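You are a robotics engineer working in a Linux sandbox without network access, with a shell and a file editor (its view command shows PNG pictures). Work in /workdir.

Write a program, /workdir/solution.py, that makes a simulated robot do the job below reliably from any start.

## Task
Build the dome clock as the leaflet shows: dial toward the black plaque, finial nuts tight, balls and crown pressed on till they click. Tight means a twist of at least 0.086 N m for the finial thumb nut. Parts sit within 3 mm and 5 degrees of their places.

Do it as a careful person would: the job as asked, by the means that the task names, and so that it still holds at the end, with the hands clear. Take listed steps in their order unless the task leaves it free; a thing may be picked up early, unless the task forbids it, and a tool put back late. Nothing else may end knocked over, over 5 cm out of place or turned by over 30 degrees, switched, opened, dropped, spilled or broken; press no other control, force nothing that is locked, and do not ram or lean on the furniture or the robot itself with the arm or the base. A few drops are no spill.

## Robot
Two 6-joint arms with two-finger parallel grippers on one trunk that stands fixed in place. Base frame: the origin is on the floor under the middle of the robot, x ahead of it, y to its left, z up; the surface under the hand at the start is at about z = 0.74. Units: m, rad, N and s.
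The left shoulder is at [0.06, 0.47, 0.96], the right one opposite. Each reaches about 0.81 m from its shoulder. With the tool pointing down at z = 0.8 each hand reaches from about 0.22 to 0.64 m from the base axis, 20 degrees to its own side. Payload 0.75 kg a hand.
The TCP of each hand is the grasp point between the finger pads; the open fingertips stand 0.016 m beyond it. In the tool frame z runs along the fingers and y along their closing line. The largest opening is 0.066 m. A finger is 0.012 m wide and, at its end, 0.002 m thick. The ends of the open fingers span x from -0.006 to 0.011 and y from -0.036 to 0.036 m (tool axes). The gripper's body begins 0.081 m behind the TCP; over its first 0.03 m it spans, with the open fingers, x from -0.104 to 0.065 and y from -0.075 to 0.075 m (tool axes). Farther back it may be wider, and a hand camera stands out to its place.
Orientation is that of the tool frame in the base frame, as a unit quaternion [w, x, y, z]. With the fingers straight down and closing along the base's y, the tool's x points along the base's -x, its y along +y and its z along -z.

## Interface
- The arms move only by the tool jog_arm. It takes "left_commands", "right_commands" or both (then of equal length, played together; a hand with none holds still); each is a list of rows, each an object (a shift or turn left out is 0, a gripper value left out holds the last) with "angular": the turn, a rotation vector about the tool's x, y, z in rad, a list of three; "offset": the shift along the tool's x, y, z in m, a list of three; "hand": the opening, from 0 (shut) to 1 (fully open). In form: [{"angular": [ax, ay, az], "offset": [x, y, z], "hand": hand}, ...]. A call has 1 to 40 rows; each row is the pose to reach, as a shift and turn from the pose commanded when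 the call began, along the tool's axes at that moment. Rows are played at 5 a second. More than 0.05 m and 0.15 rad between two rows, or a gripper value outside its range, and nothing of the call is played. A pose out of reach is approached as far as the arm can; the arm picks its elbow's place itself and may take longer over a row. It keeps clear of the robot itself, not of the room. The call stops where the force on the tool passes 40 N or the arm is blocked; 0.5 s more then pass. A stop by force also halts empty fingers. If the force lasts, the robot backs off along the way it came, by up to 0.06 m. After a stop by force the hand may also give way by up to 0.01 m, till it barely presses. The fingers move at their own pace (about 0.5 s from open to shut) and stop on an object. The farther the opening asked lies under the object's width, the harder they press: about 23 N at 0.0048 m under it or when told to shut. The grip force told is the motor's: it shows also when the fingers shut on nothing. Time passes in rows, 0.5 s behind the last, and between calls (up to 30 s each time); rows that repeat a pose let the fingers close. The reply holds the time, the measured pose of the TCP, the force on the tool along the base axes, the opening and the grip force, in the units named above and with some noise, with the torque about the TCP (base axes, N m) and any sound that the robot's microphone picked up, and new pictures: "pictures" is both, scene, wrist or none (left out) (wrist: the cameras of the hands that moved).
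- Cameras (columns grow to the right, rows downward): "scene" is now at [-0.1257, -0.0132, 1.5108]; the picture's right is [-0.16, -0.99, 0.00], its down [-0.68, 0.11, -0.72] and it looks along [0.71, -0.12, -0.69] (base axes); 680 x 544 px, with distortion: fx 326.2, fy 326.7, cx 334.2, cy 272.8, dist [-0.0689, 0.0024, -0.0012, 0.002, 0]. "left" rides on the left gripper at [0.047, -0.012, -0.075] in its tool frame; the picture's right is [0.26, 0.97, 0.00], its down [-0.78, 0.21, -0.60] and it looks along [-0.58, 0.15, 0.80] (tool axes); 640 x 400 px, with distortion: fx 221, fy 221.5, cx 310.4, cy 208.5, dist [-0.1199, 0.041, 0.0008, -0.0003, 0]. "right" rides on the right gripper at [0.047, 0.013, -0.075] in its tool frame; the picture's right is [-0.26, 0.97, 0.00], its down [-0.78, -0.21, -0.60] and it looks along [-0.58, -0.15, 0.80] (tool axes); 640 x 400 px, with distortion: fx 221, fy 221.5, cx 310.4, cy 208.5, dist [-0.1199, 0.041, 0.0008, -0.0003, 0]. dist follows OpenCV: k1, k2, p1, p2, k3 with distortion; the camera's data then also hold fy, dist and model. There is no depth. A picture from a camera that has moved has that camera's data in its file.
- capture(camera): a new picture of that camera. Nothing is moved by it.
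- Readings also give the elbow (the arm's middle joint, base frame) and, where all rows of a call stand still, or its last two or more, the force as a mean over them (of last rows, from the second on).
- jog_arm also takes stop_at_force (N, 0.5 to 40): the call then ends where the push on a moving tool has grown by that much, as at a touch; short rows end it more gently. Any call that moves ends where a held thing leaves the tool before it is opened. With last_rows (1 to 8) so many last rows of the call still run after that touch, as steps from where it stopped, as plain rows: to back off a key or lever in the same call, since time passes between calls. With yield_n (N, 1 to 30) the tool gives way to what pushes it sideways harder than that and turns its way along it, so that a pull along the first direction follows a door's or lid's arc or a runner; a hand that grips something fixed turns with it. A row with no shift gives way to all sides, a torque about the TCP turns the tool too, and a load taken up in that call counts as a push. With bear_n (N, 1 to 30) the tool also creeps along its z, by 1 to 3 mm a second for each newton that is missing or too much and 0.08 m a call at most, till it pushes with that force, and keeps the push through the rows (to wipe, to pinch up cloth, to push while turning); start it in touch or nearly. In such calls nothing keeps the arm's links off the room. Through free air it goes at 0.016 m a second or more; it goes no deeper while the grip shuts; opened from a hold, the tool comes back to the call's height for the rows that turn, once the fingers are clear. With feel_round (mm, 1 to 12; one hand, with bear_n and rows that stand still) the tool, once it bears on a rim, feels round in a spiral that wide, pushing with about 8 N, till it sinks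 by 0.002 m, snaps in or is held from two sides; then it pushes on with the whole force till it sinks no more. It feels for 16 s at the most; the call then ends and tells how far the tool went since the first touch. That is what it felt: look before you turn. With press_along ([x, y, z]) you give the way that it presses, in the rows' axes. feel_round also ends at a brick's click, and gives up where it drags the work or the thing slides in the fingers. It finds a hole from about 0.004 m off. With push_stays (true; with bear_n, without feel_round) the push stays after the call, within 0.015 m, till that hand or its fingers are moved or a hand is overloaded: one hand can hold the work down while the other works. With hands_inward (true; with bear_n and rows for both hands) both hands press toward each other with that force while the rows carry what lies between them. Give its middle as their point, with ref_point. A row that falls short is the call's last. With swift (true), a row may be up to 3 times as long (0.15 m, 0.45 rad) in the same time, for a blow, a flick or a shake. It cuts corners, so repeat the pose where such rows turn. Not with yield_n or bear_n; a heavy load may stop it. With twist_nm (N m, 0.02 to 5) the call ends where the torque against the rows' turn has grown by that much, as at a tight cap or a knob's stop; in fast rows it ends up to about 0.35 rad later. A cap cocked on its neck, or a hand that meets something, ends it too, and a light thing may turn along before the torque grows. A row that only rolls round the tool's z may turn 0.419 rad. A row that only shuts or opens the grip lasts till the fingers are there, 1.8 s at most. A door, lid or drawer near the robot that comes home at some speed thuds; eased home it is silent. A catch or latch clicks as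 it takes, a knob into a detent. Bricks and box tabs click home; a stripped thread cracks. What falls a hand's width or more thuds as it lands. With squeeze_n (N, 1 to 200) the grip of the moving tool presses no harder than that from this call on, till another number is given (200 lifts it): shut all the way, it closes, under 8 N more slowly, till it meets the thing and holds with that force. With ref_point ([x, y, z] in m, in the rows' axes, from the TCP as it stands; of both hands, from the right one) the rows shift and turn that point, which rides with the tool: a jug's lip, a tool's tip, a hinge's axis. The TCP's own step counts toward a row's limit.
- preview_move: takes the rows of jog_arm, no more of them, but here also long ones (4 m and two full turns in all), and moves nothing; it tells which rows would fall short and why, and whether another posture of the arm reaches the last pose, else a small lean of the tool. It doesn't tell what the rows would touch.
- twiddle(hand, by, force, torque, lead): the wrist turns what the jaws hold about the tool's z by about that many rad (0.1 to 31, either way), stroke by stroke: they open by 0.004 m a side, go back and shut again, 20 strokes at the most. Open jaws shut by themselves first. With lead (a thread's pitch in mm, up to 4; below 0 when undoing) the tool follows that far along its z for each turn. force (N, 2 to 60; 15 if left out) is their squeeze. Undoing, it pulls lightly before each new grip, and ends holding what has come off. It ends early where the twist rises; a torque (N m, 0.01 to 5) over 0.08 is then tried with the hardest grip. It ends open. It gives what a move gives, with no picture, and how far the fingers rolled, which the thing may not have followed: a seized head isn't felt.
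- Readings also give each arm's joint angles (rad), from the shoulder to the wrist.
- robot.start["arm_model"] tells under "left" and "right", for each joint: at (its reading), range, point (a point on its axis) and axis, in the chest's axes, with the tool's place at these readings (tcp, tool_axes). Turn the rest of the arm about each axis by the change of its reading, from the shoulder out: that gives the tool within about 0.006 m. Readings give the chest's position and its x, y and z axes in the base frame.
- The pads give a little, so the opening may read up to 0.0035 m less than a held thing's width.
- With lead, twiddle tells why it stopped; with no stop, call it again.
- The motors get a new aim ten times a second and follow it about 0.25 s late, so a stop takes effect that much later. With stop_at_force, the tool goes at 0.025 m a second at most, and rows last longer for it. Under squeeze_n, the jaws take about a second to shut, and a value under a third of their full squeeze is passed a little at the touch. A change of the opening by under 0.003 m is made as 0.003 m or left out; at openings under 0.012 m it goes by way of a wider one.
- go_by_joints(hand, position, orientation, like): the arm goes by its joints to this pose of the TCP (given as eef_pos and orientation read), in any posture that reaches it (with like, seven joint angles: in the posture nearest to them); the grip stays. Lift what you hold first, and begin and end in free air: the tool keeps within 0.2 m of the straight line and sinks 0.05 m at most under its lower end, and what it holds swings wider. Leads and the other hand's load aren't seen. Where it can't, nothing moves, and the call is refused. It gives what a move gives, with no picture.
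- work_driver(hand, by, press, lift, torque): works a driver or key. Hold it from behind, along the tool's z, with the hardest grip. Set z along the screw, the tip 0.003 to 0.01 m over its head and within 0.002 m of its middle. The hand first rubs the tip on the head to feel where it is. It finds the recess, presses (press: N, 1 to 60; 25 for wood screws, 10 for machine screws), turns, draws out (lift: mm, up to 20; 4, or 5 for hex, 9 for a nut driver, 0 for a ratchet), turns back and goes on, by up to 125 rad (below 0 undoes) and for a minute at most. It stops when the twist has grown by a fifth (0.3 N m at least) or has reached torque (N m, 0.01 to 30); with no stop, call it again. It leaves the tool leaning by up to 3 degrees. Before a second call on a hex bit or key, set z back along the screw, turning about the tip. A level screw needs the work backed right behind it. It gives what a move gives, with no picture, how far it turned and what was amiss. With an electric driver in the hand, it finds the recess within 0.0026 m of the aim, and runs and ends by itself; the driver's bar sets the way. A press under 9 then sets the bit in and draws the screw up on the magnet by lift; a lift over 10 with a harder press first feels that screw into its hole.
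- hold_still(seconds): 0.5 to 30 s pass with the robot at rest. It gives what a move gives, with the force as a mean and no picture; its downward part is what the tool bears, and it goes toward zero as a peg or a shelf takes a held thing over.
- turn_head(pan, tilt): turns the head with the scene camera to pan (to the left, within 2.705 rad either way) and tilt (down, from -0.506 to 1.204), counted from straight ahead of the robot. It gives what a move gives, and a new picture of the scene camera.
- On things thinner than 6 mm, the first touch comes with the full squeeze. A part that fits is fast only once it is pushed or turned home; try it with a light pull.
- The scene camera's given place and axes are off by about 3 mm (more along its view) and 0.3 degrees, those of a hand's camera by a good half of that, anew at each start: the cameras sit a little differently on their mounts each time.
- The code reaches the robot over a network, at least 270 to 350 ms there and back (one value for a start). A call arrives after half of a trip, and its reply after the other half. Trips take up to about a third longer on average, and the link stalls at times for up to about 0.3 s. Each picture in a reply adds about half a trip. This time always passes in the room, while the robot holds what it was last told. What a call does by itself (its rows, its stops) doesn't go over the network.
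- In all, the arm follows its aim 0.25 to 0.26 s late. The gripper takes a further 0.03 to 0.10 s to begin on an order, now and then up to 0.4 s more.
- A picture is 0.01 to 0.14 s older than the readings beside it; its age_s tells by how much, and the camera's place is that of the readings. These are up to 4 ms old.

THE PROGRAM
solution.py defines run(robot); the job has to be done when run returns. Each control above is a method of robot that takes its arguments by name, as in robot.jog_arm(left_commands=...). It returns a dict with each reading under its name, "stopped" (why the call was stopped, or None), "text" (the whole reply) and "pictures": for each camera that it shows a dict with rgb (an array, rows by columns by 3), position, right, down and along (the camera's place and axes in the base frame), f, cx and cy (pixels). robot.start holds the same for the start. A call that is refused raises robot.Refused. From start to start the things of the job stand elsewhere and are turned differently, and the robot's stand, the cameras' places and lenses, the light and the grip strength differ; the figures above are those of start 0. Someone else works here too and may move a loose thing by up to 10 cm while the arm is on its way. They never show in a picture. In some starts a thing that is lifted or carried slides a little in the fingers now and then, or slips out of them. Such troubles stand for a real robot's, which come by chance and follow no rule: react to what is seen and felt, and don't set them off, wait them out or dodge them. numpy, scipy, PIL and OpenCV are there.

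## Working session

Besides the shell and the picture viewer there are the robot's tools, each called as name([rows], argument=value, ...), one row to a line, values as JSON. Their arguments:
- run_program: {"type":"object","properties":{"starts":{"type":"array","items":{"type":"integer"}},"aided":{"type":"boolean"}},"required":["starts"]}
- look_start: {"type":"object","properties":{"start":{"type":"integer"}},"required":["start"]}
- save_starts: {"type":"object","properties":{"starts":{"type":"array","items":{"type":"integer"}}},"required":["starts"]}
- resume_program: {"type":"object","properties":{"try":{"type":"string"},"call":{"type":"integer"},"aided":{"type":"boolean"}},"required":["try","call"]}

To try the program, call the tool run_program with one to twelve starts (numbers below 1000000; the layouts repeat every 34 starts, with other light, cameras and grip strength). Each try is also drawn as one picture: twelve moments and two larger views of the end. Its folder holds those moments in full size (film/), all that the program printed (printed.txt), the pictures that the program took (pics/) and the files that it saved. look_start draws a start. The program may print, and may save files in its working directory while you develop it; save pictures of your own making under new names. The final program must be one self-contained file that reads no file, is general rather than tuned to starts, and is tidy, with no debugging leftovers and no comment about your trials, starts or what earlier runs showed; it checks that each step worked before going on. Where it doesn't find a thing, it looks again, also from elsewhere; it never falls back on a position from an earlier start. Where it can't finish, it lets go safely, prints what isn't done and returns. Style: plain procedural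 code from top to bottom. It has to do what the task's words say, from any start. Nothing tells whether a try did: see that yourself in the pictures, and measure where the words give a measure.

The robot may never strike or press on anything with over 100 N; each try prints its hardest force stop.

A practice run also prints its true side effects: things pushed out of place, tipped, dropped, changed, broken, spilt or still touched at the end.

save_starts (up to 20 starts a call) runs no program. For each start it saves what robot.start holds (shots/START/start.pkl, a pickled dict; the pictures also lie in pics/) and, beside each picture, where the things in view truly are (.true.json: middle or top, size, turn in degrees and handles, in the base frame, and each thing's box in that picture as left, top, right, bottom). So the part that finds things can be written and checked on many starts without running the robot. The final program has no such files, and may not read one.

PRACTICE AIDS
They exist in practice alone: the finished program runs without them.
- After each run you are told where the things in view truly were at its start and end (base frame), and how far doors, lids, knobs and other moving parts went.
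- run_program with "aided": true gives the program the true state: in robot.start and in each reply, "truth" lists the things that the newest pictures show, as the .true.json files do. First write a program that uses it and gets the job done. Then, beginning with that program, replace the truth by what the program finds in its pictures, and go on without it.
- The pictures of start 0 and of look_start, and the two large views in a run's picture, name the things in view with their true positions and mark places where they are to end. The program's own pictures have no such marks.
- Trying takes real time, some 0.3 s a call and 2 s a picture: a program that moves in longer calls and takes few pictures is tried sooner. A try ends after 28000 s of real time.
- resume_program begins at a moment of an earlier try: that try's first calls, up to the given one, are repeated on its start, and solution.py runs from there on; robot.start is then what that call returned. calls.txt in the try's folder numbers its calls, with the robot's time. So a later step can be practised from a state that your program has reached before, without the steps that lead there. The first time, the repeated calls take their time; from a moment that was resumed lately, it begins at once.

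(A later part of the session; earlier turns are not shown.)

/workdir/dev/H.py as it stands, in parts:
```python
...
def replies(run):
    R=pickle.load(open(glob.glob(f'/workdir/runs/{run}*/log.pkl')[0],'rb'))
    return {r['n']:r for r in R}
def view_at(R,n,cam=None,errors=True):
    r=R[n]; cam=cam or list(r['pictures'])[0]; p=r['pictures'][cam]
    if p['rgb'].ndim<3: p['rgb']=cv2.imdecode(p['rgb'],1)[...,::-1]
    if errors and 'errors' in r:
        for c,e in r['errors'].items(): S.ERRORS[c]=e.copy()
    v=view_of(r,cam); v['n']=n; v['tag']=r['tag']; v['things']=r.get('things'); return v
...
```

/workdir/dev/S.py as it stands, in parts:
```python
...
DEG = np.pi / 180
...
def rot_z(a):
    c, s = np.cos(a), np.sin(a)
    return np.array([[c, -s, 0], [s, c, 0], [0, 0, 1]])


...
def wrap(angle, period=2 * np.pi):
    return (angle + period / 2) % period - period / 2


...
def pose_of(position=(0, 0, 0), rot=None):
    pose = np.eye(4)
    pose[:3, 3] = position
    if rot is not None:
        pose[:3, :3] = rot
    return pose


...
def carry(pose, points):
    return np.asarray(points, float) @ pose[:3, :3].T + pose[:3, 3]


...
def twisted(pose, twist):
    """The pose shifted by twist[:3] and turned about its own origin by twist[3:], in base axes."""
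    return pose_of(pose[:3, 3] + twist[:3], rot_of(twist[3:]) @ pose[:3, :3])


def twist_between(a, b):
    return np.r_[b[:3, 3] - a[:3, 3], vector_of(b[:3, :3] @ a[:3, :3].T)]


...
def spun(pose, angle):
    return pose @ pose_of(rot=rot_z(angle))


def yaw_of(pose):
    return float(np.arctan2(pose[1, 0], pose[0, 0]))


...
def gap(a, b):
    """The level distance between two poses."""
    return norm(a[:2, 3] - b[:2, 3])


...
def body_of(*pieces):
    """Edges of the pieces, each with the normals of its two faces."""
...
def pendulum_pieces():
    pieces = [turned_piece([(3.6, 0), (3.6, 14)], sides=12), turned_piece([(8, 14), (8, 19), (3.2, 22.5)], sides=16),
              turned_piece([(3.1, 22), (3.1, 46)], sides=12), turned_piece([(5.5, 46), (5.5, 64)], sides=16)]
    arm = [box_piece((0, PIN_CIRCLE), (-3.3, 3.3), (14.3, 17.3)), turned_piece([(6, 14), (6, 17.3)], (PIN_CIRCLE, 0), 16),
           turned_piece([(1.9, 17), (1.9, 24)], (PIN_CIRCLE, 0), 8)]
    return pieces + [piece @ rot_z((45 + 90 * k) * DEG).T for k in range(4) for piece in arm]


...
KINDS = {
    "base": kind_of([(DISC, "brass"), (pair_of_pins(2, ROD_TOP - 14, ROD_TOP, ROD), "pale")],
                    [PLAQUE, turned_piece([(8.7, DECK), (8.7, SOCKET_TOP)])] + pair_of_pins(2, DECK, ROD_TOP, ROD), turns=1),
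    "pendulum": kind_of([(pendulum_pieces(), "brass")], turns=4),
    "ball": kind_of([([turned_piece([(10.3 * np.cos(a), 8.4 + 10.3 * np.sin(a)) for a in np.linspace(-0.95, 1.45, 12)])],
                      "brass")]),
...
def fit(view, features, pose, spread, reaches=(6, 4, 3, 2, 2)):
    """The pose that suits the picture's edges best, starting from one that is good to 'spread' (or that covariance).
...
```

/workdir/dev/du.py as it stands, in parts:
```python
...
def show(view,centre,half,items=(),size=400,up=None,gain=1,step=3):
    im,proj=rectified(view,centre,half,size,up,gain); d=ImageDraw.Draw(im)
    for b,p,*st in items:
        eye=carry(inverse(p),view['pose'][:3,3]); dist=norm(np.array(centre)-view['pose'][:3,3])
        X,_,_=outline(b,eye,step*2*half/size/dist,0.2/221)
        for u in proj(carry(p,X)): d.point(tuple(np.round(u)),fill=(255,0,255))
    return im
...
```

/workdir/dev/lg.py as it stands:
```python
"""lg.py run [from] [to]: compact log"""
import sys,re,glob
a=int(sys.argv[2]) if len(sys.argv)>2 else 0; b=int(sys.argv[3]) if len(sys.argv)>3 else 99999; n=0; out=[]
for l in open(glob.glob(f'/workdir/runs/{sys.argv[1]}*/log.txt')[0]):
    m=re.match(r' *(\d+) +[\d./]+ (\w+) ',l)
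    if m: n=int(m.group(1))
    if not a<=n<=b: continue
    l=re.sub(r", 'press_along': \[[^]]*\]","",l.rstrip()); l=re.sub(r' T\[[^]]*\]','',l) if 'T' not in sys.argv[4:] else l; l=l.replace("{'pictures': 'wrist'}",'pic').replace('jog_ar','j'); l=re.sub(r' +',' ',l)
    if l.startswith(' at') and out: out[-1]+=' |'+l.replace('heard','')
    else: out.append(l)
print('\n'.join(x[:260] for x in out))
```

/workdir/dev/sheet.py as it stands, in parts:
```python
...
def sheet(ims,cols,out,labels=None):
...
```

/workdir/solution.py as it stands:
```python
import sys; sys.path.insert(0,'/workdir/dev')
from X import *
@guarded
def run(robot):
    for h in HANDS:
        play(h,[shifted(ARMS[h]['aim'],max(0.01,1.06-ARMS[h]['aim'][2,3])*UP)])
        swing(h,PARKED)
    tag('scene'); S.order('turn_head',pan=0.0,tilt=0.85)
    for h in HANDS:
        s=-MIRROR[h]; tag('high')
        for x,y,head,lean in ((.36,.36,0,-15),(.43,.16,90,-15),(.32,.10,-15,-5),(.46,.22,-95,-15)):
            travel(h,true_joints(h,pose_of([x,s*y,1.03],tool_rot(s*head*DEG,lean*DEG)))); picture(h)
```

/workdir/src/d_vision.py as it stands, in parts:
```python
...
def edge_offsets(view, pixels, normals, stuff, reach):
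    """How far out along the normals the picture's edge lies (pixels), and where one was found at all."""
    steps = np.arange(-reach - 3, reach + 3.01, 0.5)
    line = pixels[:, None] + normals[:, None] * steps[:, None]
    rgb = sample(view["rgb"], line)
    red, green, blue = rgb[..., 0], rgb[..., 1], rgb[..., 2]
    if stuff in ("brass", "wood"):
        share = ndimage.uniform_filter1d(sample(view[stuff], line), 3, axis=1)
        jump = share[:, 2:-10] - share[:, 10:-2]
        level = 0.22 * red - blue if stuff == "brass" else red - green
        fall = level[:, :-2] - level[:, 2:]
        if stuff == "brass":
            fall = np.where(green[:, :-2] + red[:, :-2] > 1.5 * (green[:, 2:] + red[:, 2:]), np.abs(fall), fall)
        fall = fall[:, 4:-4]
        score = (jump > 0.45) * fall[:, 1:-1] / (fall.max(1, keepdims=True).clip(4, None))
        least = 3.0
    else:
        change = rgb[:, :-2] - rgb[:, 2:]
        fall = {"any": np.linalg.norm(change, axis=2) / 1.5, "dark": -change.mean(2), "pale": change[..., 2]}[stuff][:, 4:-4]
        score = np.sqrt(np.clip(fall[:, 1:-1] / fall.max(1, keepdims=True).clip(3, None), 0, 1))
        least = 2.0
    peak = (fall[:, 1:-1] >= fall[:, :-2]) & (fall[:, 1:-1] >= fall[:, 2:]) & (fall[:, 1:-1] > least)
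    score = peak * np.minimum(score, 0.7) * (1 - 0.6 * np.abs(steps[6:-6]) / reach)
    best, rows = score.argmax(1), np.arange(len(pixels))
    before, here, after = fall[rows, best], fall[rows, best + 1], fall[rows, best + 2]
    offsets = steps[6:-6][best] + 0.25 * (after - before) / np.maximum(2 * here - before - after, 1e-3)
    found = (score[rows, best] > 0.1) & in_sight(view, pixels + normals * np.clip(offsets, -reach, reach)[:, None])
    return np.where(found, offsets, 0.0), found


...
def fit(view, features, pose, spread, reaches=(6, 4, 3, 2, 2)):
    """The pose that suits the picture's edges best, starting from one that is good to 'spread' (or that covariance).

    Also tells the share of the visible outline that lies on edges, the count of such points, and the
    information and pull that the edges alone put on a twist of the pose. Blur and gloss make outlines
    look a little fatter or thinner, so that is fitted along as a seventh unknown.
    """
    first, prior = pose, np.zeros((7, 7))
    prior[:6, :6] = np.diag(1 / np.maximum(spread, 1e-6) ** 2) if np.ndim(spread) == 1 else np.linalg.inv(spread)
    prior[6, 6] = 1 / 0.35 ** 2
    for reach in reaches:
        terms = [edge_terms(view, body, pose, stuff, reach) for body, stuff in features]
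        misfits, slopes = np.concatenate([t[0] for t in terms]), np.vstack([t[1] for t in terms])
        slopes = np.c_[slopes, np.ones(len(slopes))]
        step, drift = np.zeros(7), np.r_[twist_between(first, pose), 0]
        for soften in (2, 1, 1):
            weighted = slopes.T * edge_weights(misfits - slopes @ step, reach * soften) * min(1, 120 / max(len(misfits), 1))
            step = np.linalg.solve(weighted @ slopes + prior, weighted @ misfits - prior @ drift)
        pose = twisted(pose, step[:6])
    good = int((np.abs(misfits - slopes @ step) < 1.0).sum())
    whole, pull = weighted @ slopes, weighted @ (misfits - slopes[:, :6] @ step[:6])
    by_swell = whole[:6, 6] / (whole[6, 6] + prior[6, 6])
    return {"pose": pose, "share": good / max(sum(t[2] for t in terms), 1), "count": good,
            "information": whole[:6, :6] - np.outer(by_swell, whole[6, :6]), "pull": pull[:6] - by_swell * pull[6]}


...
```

View /workdir/tmp/v.png

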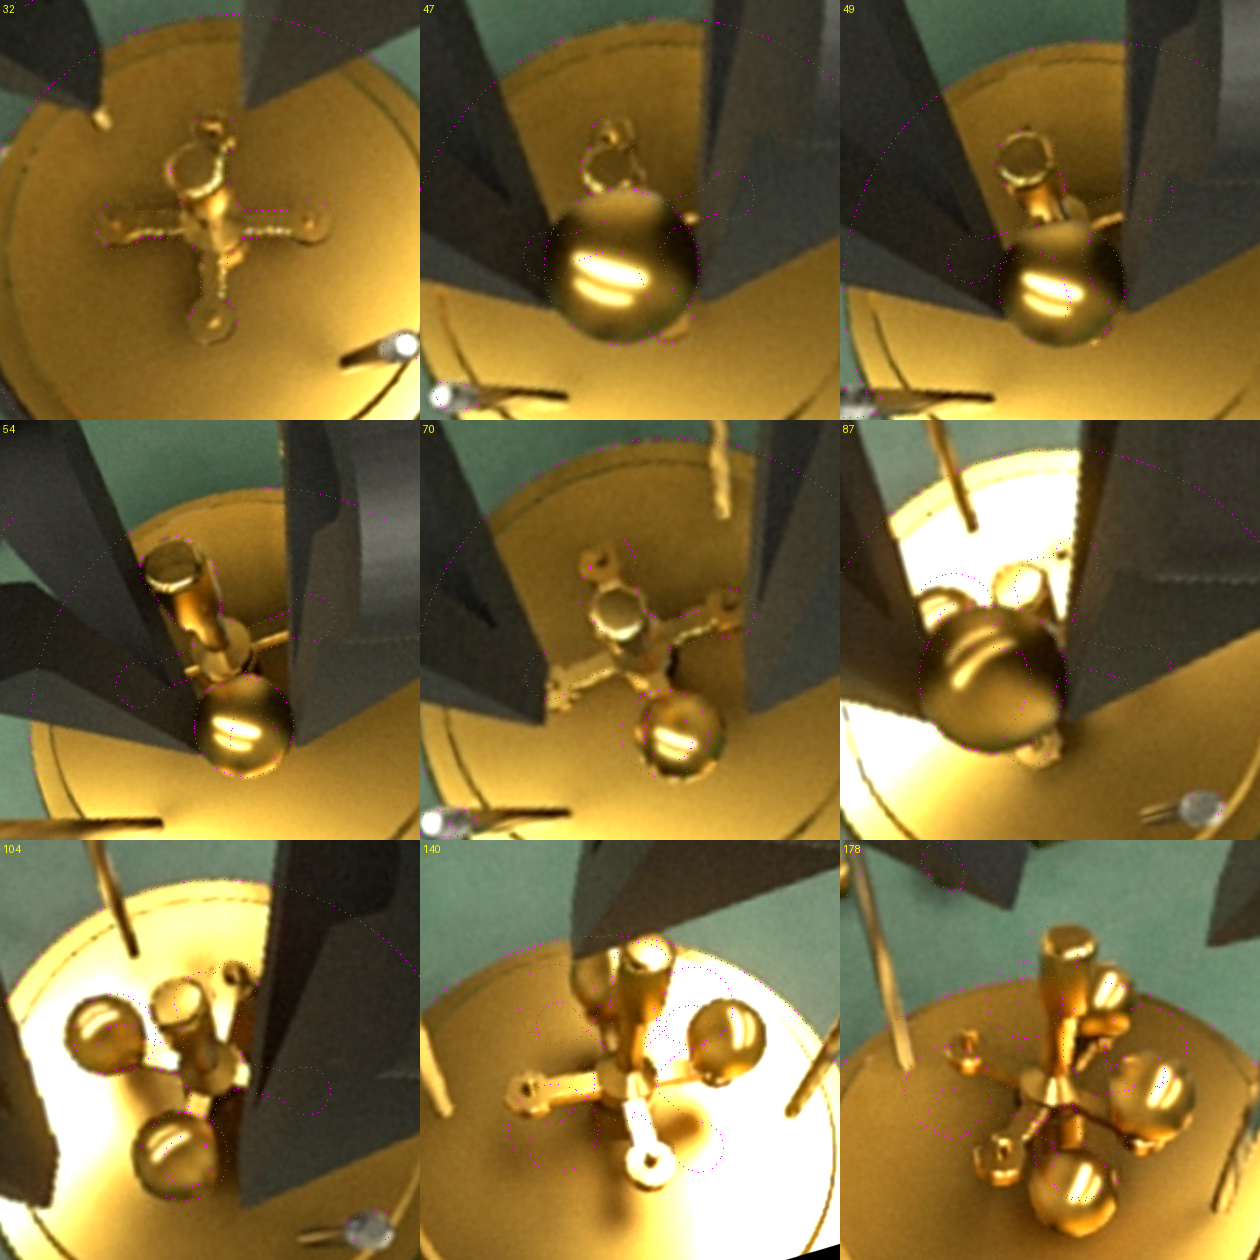

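```bash
cd /workdir; cat runs/025_start46/solution.py | cut -c1-250; echo ------; cat runs/017_start46/solution.py | cut -c1-250; echo -----; cat runs/021_start46/solution.py | cut -c1-250; python3 dev/lg.py 025 236 256 T | cut -c1-170
```

```text
import sys; sys.path.insert(0,'/workdir/dev')
from X import *
def line(h):
    T=tool_now(h); return T[:2,1],T[:2,1]@carry(T,[0,0,.01])[:2]
@guarded
def run(robot):
    restore('/workdir/runs/021_start46/ck_nuttouch.pkl'); b=THINGS['base']; t=THINGS['nut1']; h='left'; s=MIRROR[h]
    seat=place_of(b)@pose_of([.049,0,.101]); c=seat[:3,3].copy(); P=ARMS[h]['point']=np.array([.001,0,.01]); stops=0
    for k in range(14):
        rest(h,down=1.0 if tool_now(h)[2,3]-.016-c[2]>.005 else .3)
        a=2.6-s*joints_now(h)[5]; n=1 if k<8 else 4
        for j in range(n):
            ok=roll(h,a/n,twist_nm=.2)
            if not ok: break
        if k>=8 or not ok: picture(h); true('nut','base'); say('heard',S.NOW['heard'])
        if width_now(h)<.01: break
        A=line(h); c[:2]+=A[0]*(A[1]-A[0]@c[:2]); stops+=not ok
        if stops>=3: break
        rest(h,opening=.026); roll(h,-2.6-s*joints_now(h)[5])
        for j in range(3):
            for i in range(3):
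                m=(c-carry(tool_now(h),P))[:2]
                if norm(m)<.001: break
                rest(h,m)
            set_opening(h,0); B=line(h)
            if abs(np.cross(A[0],B[0]))>.5: c[:2]=np.linalg.solve([A[0],B[0]],[A[1],B[1]])
            else: c[:2]+=B[0]*(B[1]-B[0]@c[:2])
            x=carry(inverse(tool_now(h)),c+.0105*UP)[0]; say('   at c',c*1e3,'x %.1f'%(x*1e3))
            if abs(x-.001)<.0017: break
            set_opening(h,.026)
        if width_now(h)<.01: break
        if k==7: checkpoint('nut8')
    rest(h,opening=.026); rise(h,.06); picture(h); true('base','nut'); checkpoint('nutdone')
------
import sys; sys.path.insert(0,'/workdir/dev')
from X import *
@guarded
def run(robot):
    restore('/workdir/runs/016_start46/ck_ball0.pkl'); h='left'
    t=THINGS['ball0']; v=picture(h)
    f=fit(v,[(KINDS['ball']['features'][0][0],'any')],shifted(place_of(t),.001*UP),np.array([.004,.004,.0005,.001,.001,.001]),(10,6,4,3,2)); say(f['share'],(f['pose'][:3,3]-place_of(t)[:3,3])*1e3)
    top=f['pose'][:3,3]+.0187*UP; set_opening(h,0)
    ARMS[h]['point']=np.array([.0045,0,.016]); best=None
    for a in range(0,360,15):
        s=station(h,tool_for(top,ori(a),16)@pose_of([-.001,0,0]),.06)
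        if s['cost']<9:
            c=s['cost']+crowding(s,0,obstacles(['ball0']))
            if best is None or c<best[0]: best=(c,s)
    s=best[1]; G=s['tool']; travel(h,s['path'][-1])
    for dz in (.03,.012,.005,.002): slide(h,shifted(G,dz*UP)); say('   at',miss(h,G)*-1e3)
    picture(h)
    for F in (3,3,6,9,12,15,18,21,24,27,30,33):
        ok=press(h,G,F); say('   at',miss(h,G)*-1e3,F,S.NOW['heard'])
        if F in(15,27): picture(h)
        if not ok or norm(miss(h,G))>.007: break
    picture(h); slide(h,shifted(G,.01*UP),learn=False); slide(h,shifted(G,.05*UP)); set_opening(h,.066); picture(h)
-----
import sys; sys.path.insert(0,'/workdir/dev')
from X import *
def roll(h,angle,step=.4,**o):
    n=int(abs(angle)/step)+1
    r=S.order('jog_arm',**{h+'_commands':[{'angular':[0,0,angle*k/n]} for k in range(1,n+1)]},pictures='none',**o)
    ARMS[h]['aim']=read_pose(r,h) if r['stopped'] else spun(ARMS[h]['aim'],angle)
    say('    q6 %.3f'%joints_now(h)[5]); return not r['stopped']
@guarded
def run(robot):
    restore('/workdir/runs/020_start46/ck_nutup.pkl'); b=THINGS['base']
    rel=pose_of([.049,0,.101]); G=all_round(place_of(b)@rel)
    t,p=fetch('nut1',lambda P:plan_carry(THINGS['nut1'],P,G,.06,0)); h=p['hand']; rel=inverse(place_of(b))@p['goal']
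    tag('take'); say(take(t,p)); say('in hand',twist_between(inverse(p['grip']),t['in_hand'])*1e3)
    g=lambda:place_of(b)@rel
    bring(t,p,g()); say(look(h)['seen']); slide(h,tool_for(t,g(),.03)); say(look(h)['seen']); slide(h,tool_for(t,g(),.02)); at(t,g())
    for z in (.016,.012,.009,.006,.004,.002):
        ok=sink(h,tool_for(t,g(),z)); at(t,g())
        if not ok: break
    picture(h); true('nut'); checkpoint('nuttouch'); s=MIRROR[h]
    for k in range(12):
        ok=roll(h,2.7-s*joints_now(h)[5],twist_nm=.1); at(t,g())
        if not ok: break
        set_opening(h,.024); roll(h,-5.4)
        if k%3==0: picture(h); true('nut')
        T=tool_now(h); T=pose_of(g()[:3,3]+.018*UP,tool_rot(yaw_of(T@FLIP),0)); ARMS[h]['point']=np.array([0,0,.01]); say('   miss',miss(h,T)*1e3)
        if k==0: sink(h,T)
        set_opening(h,0)
    checkpoint('nuttight'); picture(h); true('nut','base')
    q=joints_now(h); ARMS[h]['way']=np.array([0,0,0,0,0,0.]); play(h,[tool_at(h,command_for(h,q))]*2)
    for a in (.005,.005,.005,.005,.01,.01,.02,.04,.1): roll(h,a)
    picture(h); true('nut','base'); set_opening(h,.024); rise(h,.06); picture(h)
 236 395.5/30 j2 L [341.8 37.7 858.1] F[2.3, -3.6, 4.9] T[0.04, 0.0, 0.02] w25.7 g0.1
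 237 397.0/33 j2 L [341.5 37.4 858.6] F[1.6, -3.0, 2.3] T[0.0, 0.18, -0.02] w14.9 g28.1 | at c [341.75 37.86 841.87] x -0.4
 238 398.3/34 j2 L [341.5 37.5 858.6] F[2.8, -4.5, 2.3] T[-0.01, 0.19, -0.07] w14.9 g28.0
 239 402.6/38 j13 L [341.4 37.4 858.6] F[0.2, -0.8, 0.4] T[-0.19, 0.08, 0.08] w14.9 g28.4 {'twist_nm': 0.2}
 240 404.0/40 j2 L [341.4 37.4 858.5] F[1.7, -4.8, 3.0] T[0.08, 0.02, -0.07] w25.7 g0.0
 241 407.6/43 j13 L [342.8 38.9 858.3] F[0.6, -0.9, 1.8] T[-0.04, -0.05, -0.04] w26.1 g0.4
 242 408.9/45 j2 L [342.4 39.3 858.4] F[0.1, -0.9, 1.7] T[-0.02, -0.11, 0.09] w25.7 g0.3
 243 410.2/46 j2 L [342.3 39.3 858.4] F[1.1, -0.2, 1.0] T[-0.01, -0.08, 0.03] w25.7 g0.7
 244 411.6/48 j2 L [342.3 39.3 858.4] F[2.0, -2.6, 1.5] T[0.05, -0.02, 0.05] w25.7 g0.6
 245 413.1/50 j2 L [341.4 38.8 858.6] F[2.6, -3.3, 4.0] T[0.06, 0.24, -0.04] w14.9 g28.2 | at c [341.66 37.37 841.87] x 1.4
 246 414.4/52 j2 L [341.4 38.8 858.6] F[1.6, -2.2, 1.5] T[0.05, 0.21, -0.05] w14.5 g28.1
 247 419.1/60 j13 L [339.8 38.2 858.6] F[-0.7, -1.1, 0.3] T[-0.16, 0.07, 0.04] w13.9 g28.0 {'twist_nm': 0.2}
 248 420.5/63 j2 L [339.6 38.5 858.4] F[1.8, -3.4, 3.7] T[0.16, 0.0, -0.08] w26.1 g0.0
 249 424.1/66 j13 L [340.1 40.2 858.4] F[0.1, 0.8, 0.2] T[0.04, -0.02, -0.06] w26.1 g0.4
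 250 425.6/68 j2 L [340.9 39.4 858.4] F[1.4, -1.4, -0.3] T[0.05, 0.06, -0.03] w26.1 g0.0
 251 426.9/69 j2 L [340.8 39.4 858.4] F[1.2, -0.6, 0.7] T[-0.01, 0.02, 0.0] w26.1 g0.0
 252 428.2/69 j2 L [340.8 39.4 858.4] F[0.5, -0.1, 0.7] T[-0.01, 0.04, -0.03] w26.1 g0.0
 253 429.7/71 j2 L [340.7 39.3 858.7] F[2.1, -2.5, 3.0] T[0.12, 0.15, -0.05] w14.9 g28.1 | at c [340.95 37.6 841.87] x 1.6
 254 431.1/72 j2 L [340.7 39.3 858.6] F[2.0, -3.5, 2.8] T[0.15, 0.11, 0.0] w14.9 g28.1
 255 435.4/79 j13 L [338.1 39. 858.5] F[1.8, -3.5, 4.0] T[0.02, 0.08, 0.04] w14.5 g27.5 {'twist_nm': 0.2}
 256 436.7/81 j2 L [338. 39.1 858.5] F[0.7, -1.2, 1.4] T[-0.06, -0.02, -0.05] w25.7 g0.0
```

```bash
cd /workdir; cat > tmp/s6.py <<'E'
import sys,time; sys.path.insert(0,'/workdir/dev')
from H import *
R=replies('016_start46'); ims=[]
ball=KINDS['ball']['features'][0][0]['corners'][0]
def pin(k): return pose_of(rot=rot_z((45+90*k)*DEG))@pose_of([.025,0,.0178])
for n in (32,70,104,140,178):
    v=view_at(R,n); P=v['things']['pendulum'][2]
    ks=[int(np.argmin([gap(P@pin(k),p) for k in range(4)])) for nm,(kd,w,p) in v['things'].items() if kd=='ball' and gap(p,P)<.04]
    if n>=140: ks=ks[:2]
    body=body_of(*pendulum_pieces(),*[carry(pin(k),ball) for k in ks]); t0=time.time(); out=[]
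    for a in range(-42,43,6):
        f=fit(v,[(body,'any')],spun(P,a*DEG),np.array([.0007,.0007,.0004,.05,.05,.06]),(5,4,3,2,2))
        out.append((f['share'],a,f))
    print(n,ks,'t %.1f'%(time.time()-t0),' '.join(f"{a}:{wrap(yaw_of(f['pose'])-yaw_of(P))/DEG:.0f}/{s*100:.0f}" for s,a,f in out))
    s,a,f=max(out,key=lambda o:o[0]); print('   best',twist_between(P,f['pose'])*[1e3,1e3,1e3,57,57,57],'sd',np.sqrt(np.diag(np.linalg.inv(f['information']+np.diag(1/np.array([.0007,.0007,.0004,.05,.05,.06])**2))))*[1e3,1e3,1e3,57,57,57])
    ims.append(show(v,carry(P,[0,0,.03]),.045,[(body,f['pose'])],420,up=-v['tool'][:3,0],step=3))
sheet(ims,3,'tmp/v.png')
E
python3 tmp/s6.py
```

```text
32 [] t 0.1 -42:-41/52 -36:-35/50 -30:-29/59 -24:-24/57 -18:-16/68 -12:-13/63 -6:-5/69 0:-0/82 6:3/73 12:12/58 18:18/58 24:22/58 30:29/54 36:35/47 42:40/51
   best [ 0.7  -0.27  0.07 -0.43 -1.18 -0.04] sd [0.18 0.19 0.38 0.39 0.32 0.29]
70 [1] t 0.1 -42:-41/55 -36:-35/62 -30:-30/56 -24:-24/65 -18:-18/61 -12:-12/61 -6:-6/55 0:3/65 6:7/82 12:11/69 18:18/59 24:24/55 30:31/65 36:34/60 42:42/60
   best [-0.19  0.06  0.    2.07 -1.64  6.55] sd [0.24 0.26 0.38 0.58 0.5  0.29]
104 [1, 2] t 0.1 -42:-41/61 -36:-37/58 -30:-30/60 -24:-24/62 -18:-17/55 -12:-9/52 -6:-7/68 0:-1/62 6:6/63 12:11/64 18:18/62 24:22/58 30:31/61 36:36/54 42:43/60
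   best [ 0.15 -0.19  0.08  0.    1.4  -6.7 ] sd [0.24 0.23 0.36 0.4  0.35 0.31]
140 [1, 2] t 0.1 -42:-42/56 -36:-33/81 -30:-33/81 -24:-24/60 -18:-19/64 -12:-11/54 -6:-5/51 0:-1/61 6:6/48 12:11/51 18:19/53 24:25/51 30:29/57 36:36/58 42:42/57
   best [  0.45  -0.    -0.06   3.79  -1.52 -32.57] sd [0.17 0.27 0.34 0.57 0.32 0.24]
178 [1, 2] t 0.1 -42:-43/56 -36:-35/64 -30:-33/62 -24:-24/49 -18:-16/56 -12:-13/51 -6:-6/52 0:-2/56 6:7/56 12:13/55 18:18/54 24:24/63 30:31/58 36:38/57 42:43/66
   best [-0.13 -0.78  0.2   0.19  0.37 43.27] sd [0.21 0.32 0.32 0.51 0.4  0.31]
```

View /workdir/tmp/v.png

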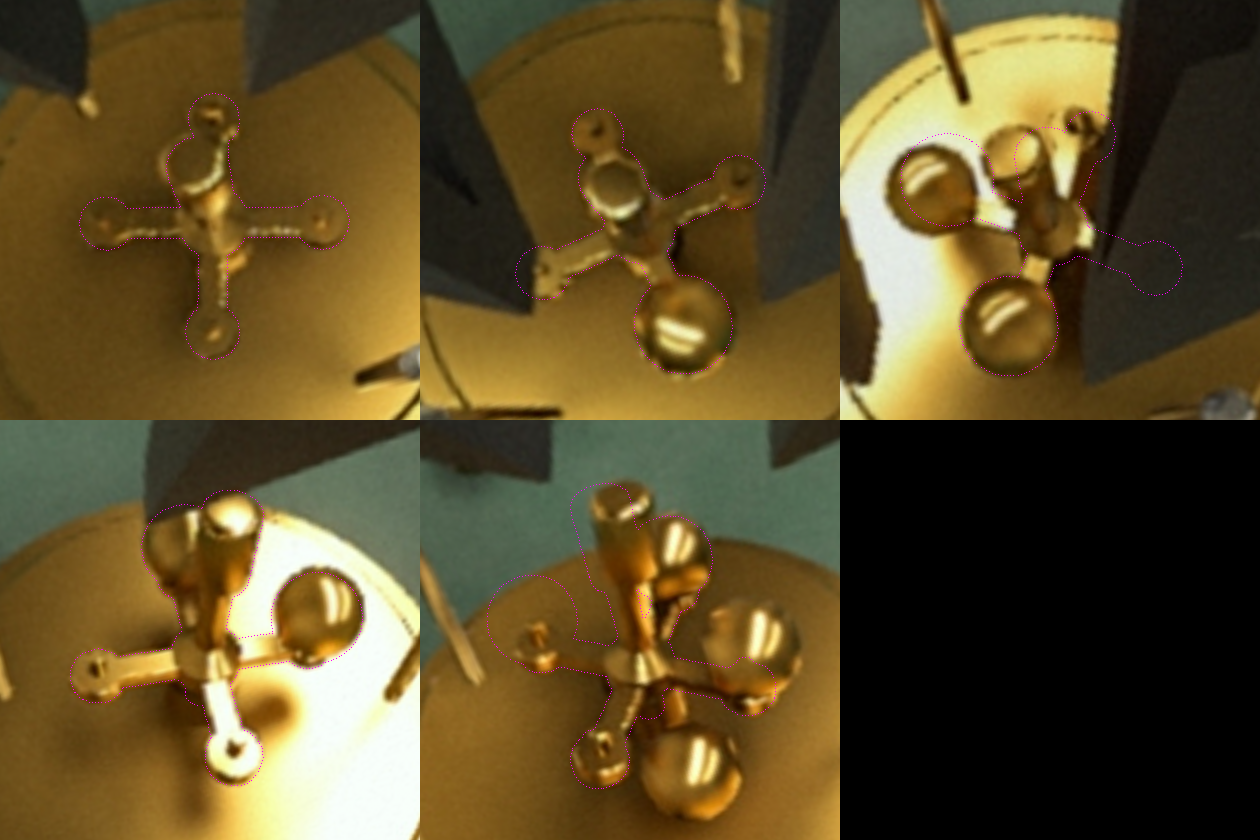

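```bash
cd /workdir; python3 - <<'E'
s=open('tmp/s6.py').read()
s=s.replace("for a in range(-42,43,6):\n        f=fit(v,[(body,'any')],spun(P,a*DEG),","for a,tx,ty in [(a,tx,ty) for a in range(-44,45,4) for tx in(-.06,0,.06) for ty in(-.06,0,.06)]:\n        f=fit(v,[(body,'any')],twisted(spun(P,a*DEG),np.r_[0,0,0,tx,ty,0]),").replace("(5,4,3,2,2)","(4,3,2)").replace("for s,a,f in out))","for s,a,f in sorted(out,key=lambda o:-o[0])[:14]))").replace("(32,70,104,140,178)","(32,70,104,140)")
open('tmp/s6.py','w').write(s)
E
python3 tmp/s6.py; sed -i 's/        least = 2.0/        least = 4.0 if stuff == "any" else 2.0/' src/d_vision.py; python3 tmp/s6.py
```

```text
32 [] t 0.8 4:1/86 0:1/83 0:-0/83 4:2/82 4:2/82 0:-1/82 -4:-1/82 4:2/81 0:-1/79 0:1/78 0:-0/78 -4:-3/77 -4:-1/76 0:1/76
   best [ 0.94 -0.31  0.09 -0.65 -1.25  1.39] sd [0.17 0.19 0.38 0.46 0.33 0.28]
70 [1] t 0.8 4:7/86 8:7/85 4:6/83 8:7/82 8:8/82 8:7/82 12:8/80 4:6/75 8:7/74 4:6/74 8:8/71 20:19/70 12:11/69 12:11/69
   best [ 0.36  0.45 -0.    3.31 -3.09  6.42] sd [0.2  0.19 0.37 0.29 0.35 0.29]
104 [1, 2] t 0.8 4:0/92 0:-0/90 -4:-0/86 0:-1/82 -4:-1/80 -8:-10/76 -24:-25/72 -12:-9/72 -32:-32/71 40:39/71 -8:-8/70 -4:-4/69 -4:-6/69 -36:-35/68
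   best [-1.1  -0.24  0.06  3.62 -1.07  0.14] sd [0.19 0.16 0.34 0.26 0.27 0.25]
140 [1, 2] t 0.9 -32:-33/83 -36:-33/81 -32:-33/79 -32:-33/78 -28:-32/78 -36:-33/76 -36:-33/76 -32:-34/71 -32:-31/71 -24:-26/69 -28:-29/68 -36:-36/68 -36:-36/66 -28:-29/64
   best [  0.34  -0.14  -0.05   3.31  -1.34 -32.49] sd [0.16 0.27 0.34 0.59 0.3  0.25]
32 [] t 0.9 0:-1/78 0:0/76 4:1/74 0:-1/74 -4:-1/73 -4:-1/73 0:0/73 -4:-2/73 4:2/72 4:2/72 0:-0/70 4:1/70 0:0/68 0:-0/67
   best [ 0.53 -0.28  0.11  0.11 -1.1  -0.58] sd [0.18 0.2  0.38 0.46 0.33 0.31]
70 [1] t 0.9 4:7/82 4:6/80 8:7/79 4:7/77 8:7/77 8:7/77 8:7/77 4:7/75 12:8/75 8:7/74 4:5/67 12:8/67 4:6/66 12:8/65
   best [ 0.1   0.46 -0.07  3.21 -2.68  6.66] sd [0.22 0.19 0.37 0.31 0.38 0.3 ]
104 [1, 2] t 0.9 4:0/90 0:-0/86 -4:-0/85 0:-1/79 -4:-1/79 -8:-6/68 -8:-8/65 -20:-20/64 -4:-6/63 -8:-9/62 -4:-6/62 4:3/61 -4:-4/60 0:2/60
   best [-1.11 -0.23  0.05  3.63 -1.07  0.06] sd [0.19 0.16 0.35 0.26 0.27 0.25]
140 [1, 2] t 0.9 -36:-33/81 -32:-33/80 -32:-33/80 -36:-33/79 -32:-33/79 -28:-32/77 -36:-33/77 -32:-32/76 -28:-32/72 -36:-36/67 -36:-36/66 -32:-34/65 -32:-32/65 -40:-37/58
   best [  0.41   0.05  -0.07   4.13  -1.43 -32.55] sd [0.16 0.25 0.33 0.48 0.3  0.26]
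```

```bash
cd /workdir; sed -i 's/least = 4.0 if stuff == "any"/least = 3.5 if stuff == "any"/' src/d_vision.py; python3 dev/lg.py 025 268 320 T | grep -v TRUE | cut -c1-135; python3 dev/lg.py 026 276 300 T | grep -v TRUE | cut -c1-135 | tail -19
```

```text
 268 460.6/108 j2 L [335.2 37.5 859.1] F[2.9, -4.1, -0.2] T[0.0, 0.3, -0.01] w15.2 g27.7
 269 464.7/113 j14 L [333.3 36.8 858.6] F[0.3, -1.3, -0.3] T[-0.11, 0.01, 0.1] w14.9 g27.7 {'twist_nm': 0.2}
 270 465.9/115 j2 L [333.6 37.8 858.7] F[0.4, -0.1, 0.3] T[-0.02, -0.03, -0.02] w25.7 g0.0
 271 469.4/119 j13 L [331.1 36.7 858.3] F[0.3, -0.8, 0.0] T[0.01, -0.04, -0.05] w25.7 g0.1
 272 470.7/120 j2 L [333.7 37.8 858.2] F[0.0, -0.3, -0.8] T[-0.04, 0.03, -0.05] w25.7 g0.1
 273 476.8/128 j2 L [331.5 36.8 858.1] F[2.1, -1.7, 1.5] T[0.13, 0.27, -0.21] w16.8 g27.9 | at c [332.08 37.6 841.87] x -0.8
 274 478.3/129 j2 L [332.6 36.3 858.1] F[1.4, -2.9, -0.2] T[0.06, 0.06, -0.02] w25.7 g0.1
 275 479.5/129 j2 L [331.9 38.8 858.1] F[0.8, -1.3, -0.4] T[-0.08, 0.02, 0.0] w25.7 g0.1
 276 485.6/138 j2 L [331.6 39. 858.2] F[2.1, 0.4, -1.4] T[0.01, 0.22, -0.15] w16.5 g27.8 | at c [332.22 37.53 841.87] x 1.5
CHECKPOINT nut8 276
 277 487.0/140 j2 L [331.6 39.1 858.2] F[0.0, 0.2, -1.7] T[-0.02, 0.25, -0.15] w16.5 g27.7
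 278 488.4/142 j4 L [334.2 41.4 859.4] F[-1.0, -0.5, 1.3] T[0.06, 0.09, -0.12] w14.2 g28.0 {'twist_nm': 0.2} stopped in row 3 (left han
 279 489.7/144 j1 L [334.1 41.4 859.4] F[0.2, 0.2, 0.0] T[0.0, 0.16, -0.1] w14.2 g28.4 pic
heard
 280 491.2/146 j2 L [334.8 41.9 860.1] F[2.6, -3.2, -2.0] T[0.06, 0.02, -0.07] w26.1 g0.0
 281 492.3/146 j1 L [334.6 41.8 860.5] F[1.0, -1.9, -0.8] T[0.03, 0.07, -0.02] w26.1 g0.0
 282 493.7/147 j2 L [333.2 39.8 861. ] F[1.3, -1.8, -1.7] T[0.07, 0.01, -0.09] w26.1 g0.1
 283 495.0/147 j2 L [333.2 39.5 861.4] F[0.6, 0.3, -1.9] T[-0.02, -0.06, -0.01] w26.1 g0.1
 284 496.3/147 j2 L [332.9 39.2 862.2] F[1.7, -2.0, -2.5] T[0.02, -0.01, -0.07] w26.1 g0.0
 285 497.9/148 j2 L [331.5 38.8 862.4] F[1.4, -2.4, 0.0] T[0.02, 0.14, -0.07] w15.2 g28.0 | at c [332.05 37.22 841.87] x 1.6
 286 499.3/149 j2 L [331.5 38.8 862.2] F[1.7, -3.6, 0.2] T[0.1, 0.27, -0.08] w15.2 g27.4
 287 502.0/153 j4 L [333.8 40.5 862.8] F[1.4, -2.1, -1.8] T[0.11, -0.03, 0.18] w14.9 g28.0 {'twist_nm': 0.2}
 288 503.7/155 j4 L [329.8 37. 863.4] F[-0.6, -2.6, 0.1] T[-0.04, 0.02, 0.16] w14.5 g28.0 {'twist_nm': 0.2}
 289 505.9/159 j4 L [325.5 37.1 863.4] F[-2.4, 1.1, -0.2] T[0.02, 0.07, 0.15] w15.2 g27.7 {'twist_nm': 0.2}
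 290 508.2/162 j4 L [318.7 33.3 866.2] F[-1.5, 1.3, -0.9] T[-0.05, -0.01, 0.02] w0.0 g21.0 {'twist_nm': 0.2} stopped in row 4 (left han
 291 509.4/164 j1 L [318.3 33.3 865.9] F[-2.1, 1.1, -0.6] T[-0.01, 0.0, 0.03] w0.0 g20.7 pic
heard
 292 510.9/165 j2 L [314. 31.8 865.7] F[-0.5, -1.8, -2.8] T[0.01, 0.05, -0.04] w26.1 g0.1
 293 512.7/167 j4 L [316.8 29.5 889.3] F[0.1, -0.6, -1.9] T[-0.04, 0.03, 0.04] w26.1 g0.0
 294 514.4/168 j4 L [315.4 30.8 937.4] F[-0.3, 0.2, -2.5] T[-0.02, -0.06, 0.02] w26.1 g0.0
 295 515.5/169 j1 L [315.5 30.7 937.8] F[-0.7, -0.3, -2.1] T[-0.02, -0.06, 0.07] w26.1 g0.1 pic
CHECKPOINT nutdone 295
real time 169
 282 493.3/3 j2 L [331.8 39. 859.8] F[3.5, -5.0, -1.1] T[0.05, 0.01, -0.01] w26.4 g0.1
 283 494.6/4 j2 L [331.7 39. 859.9] F[3.5, -3.5, -0.9] T[0.02, -0.02, -0.01] w26.4 g0.0
 284 496.1/5 j2 L [332.3 39. 860.2] F[4.1, -4.0, 0.5] T[0.14, 0.29, -0.04] w15.2 g27.9
 285 497.4/6 j2 L [333.3 38.9 860.2] F[2.7, -1.9, 1.0] T[0.0, 0.21, -0.05] w15.5 g28.2
 286 498.5/8 j1 L [333.3 38.9 860.2] F[2.1, -2.8, 0.2] T[0.02, 0.21, -0.06] w15.5 g28.0 pic
 287 500.6/11 j5 L [333.6 39.1 860.2] F[2.4, -3.6, 1.4] T[0.04, 0.19, 0.07] w15.5 g27.7 | at lead6 -11 ['left_mean force: [2.27, -2.64,
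 288 502.6/14 j5 L [333.8 39.7 860.1] F[3.4, -3.9, 2.6] T[0.09, 0.24, 0.1] w15.2 g28.0 | at lead6 -10
 289 504.5/16 j5 L [334.3 39.9 860.1] F[3.2, -4.6, 1.6] T[0.11, 0.29, 0.04] w15.2 g27.9 | at lead6 -10
 290 506.4/19 j5 L [334.8 40.1 860.1] F[1.8, -1.9, -0.1] T[0.09, 0.24, 0.03] w14.9 g27.2 pic | at lead6 -10
 291 508.6/21 j5 L [335. 40.1 860.1] F[2.9, -3.1, -0.7] T[0.12, 0.25, 0.03] w14.5 g28.2 | at lead6 -14
 292 510.6/24 j5 L [335.4 40.4 860.1] F[2.7, -1.8, 1.3] T[0.08, 0.24, 0.05] w14.2 g28.0 | at lead6 -16
 293 512.5/27 j5 L [335.8 40.3 860.1] F[4.2, -3.7, 1.4] T[0.12, 0.26, 0.17] w14.2 g27.9 | at lead6 -14
 294 514.4/30 j5 L [334.6 40.6 860.2] F[1.5, -0.4, 0.5] T[0.01, 0.07, 0.07] w14.2 g27.6 pic | at lead6 -18
 295 516.6/33 j5 L [334.6 40.6 860.2] F[3.4, -1.5, -0.4] T[0.15, 0.19, 0.15] w14.2 g28.1 | at lead6 -24
 296 518.4/35 j5 L [334.9 40.3 860.2] F[4.1, -4.2, 2.3] T[0.11, 0.19, 0.2] w14.2 g27.7 | at lead6 -18
 297 520.3/36 j5 L [335.5 39.9 860.4] F[3.3, -3.7, 1.6] T[0.08, 0.19, 0.2] w14.2 g28.2 | at lead6 -14
 298 522.4/39 j5 L [334. 41.1 860.3] F[0.7, 0.3, 0.2] T[-0.01, 0.11, 0.2] w14.2 g28.0 pic | at lead6 -20
 299 524.4/40 j5 L [334.1 41.2 860.4] F[2.0, -1.6, -0.7] T[0.04, 0.07, 0.24] w14.2 g27.9 | at lead6 -14
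 300 526.4/42 j5 L [334.4 41.1 860.4] F[2.4, -3.1, 0.8] T[0.12, 0.08, 0.2] w14.5 g28.3 | at lead6 -19
```

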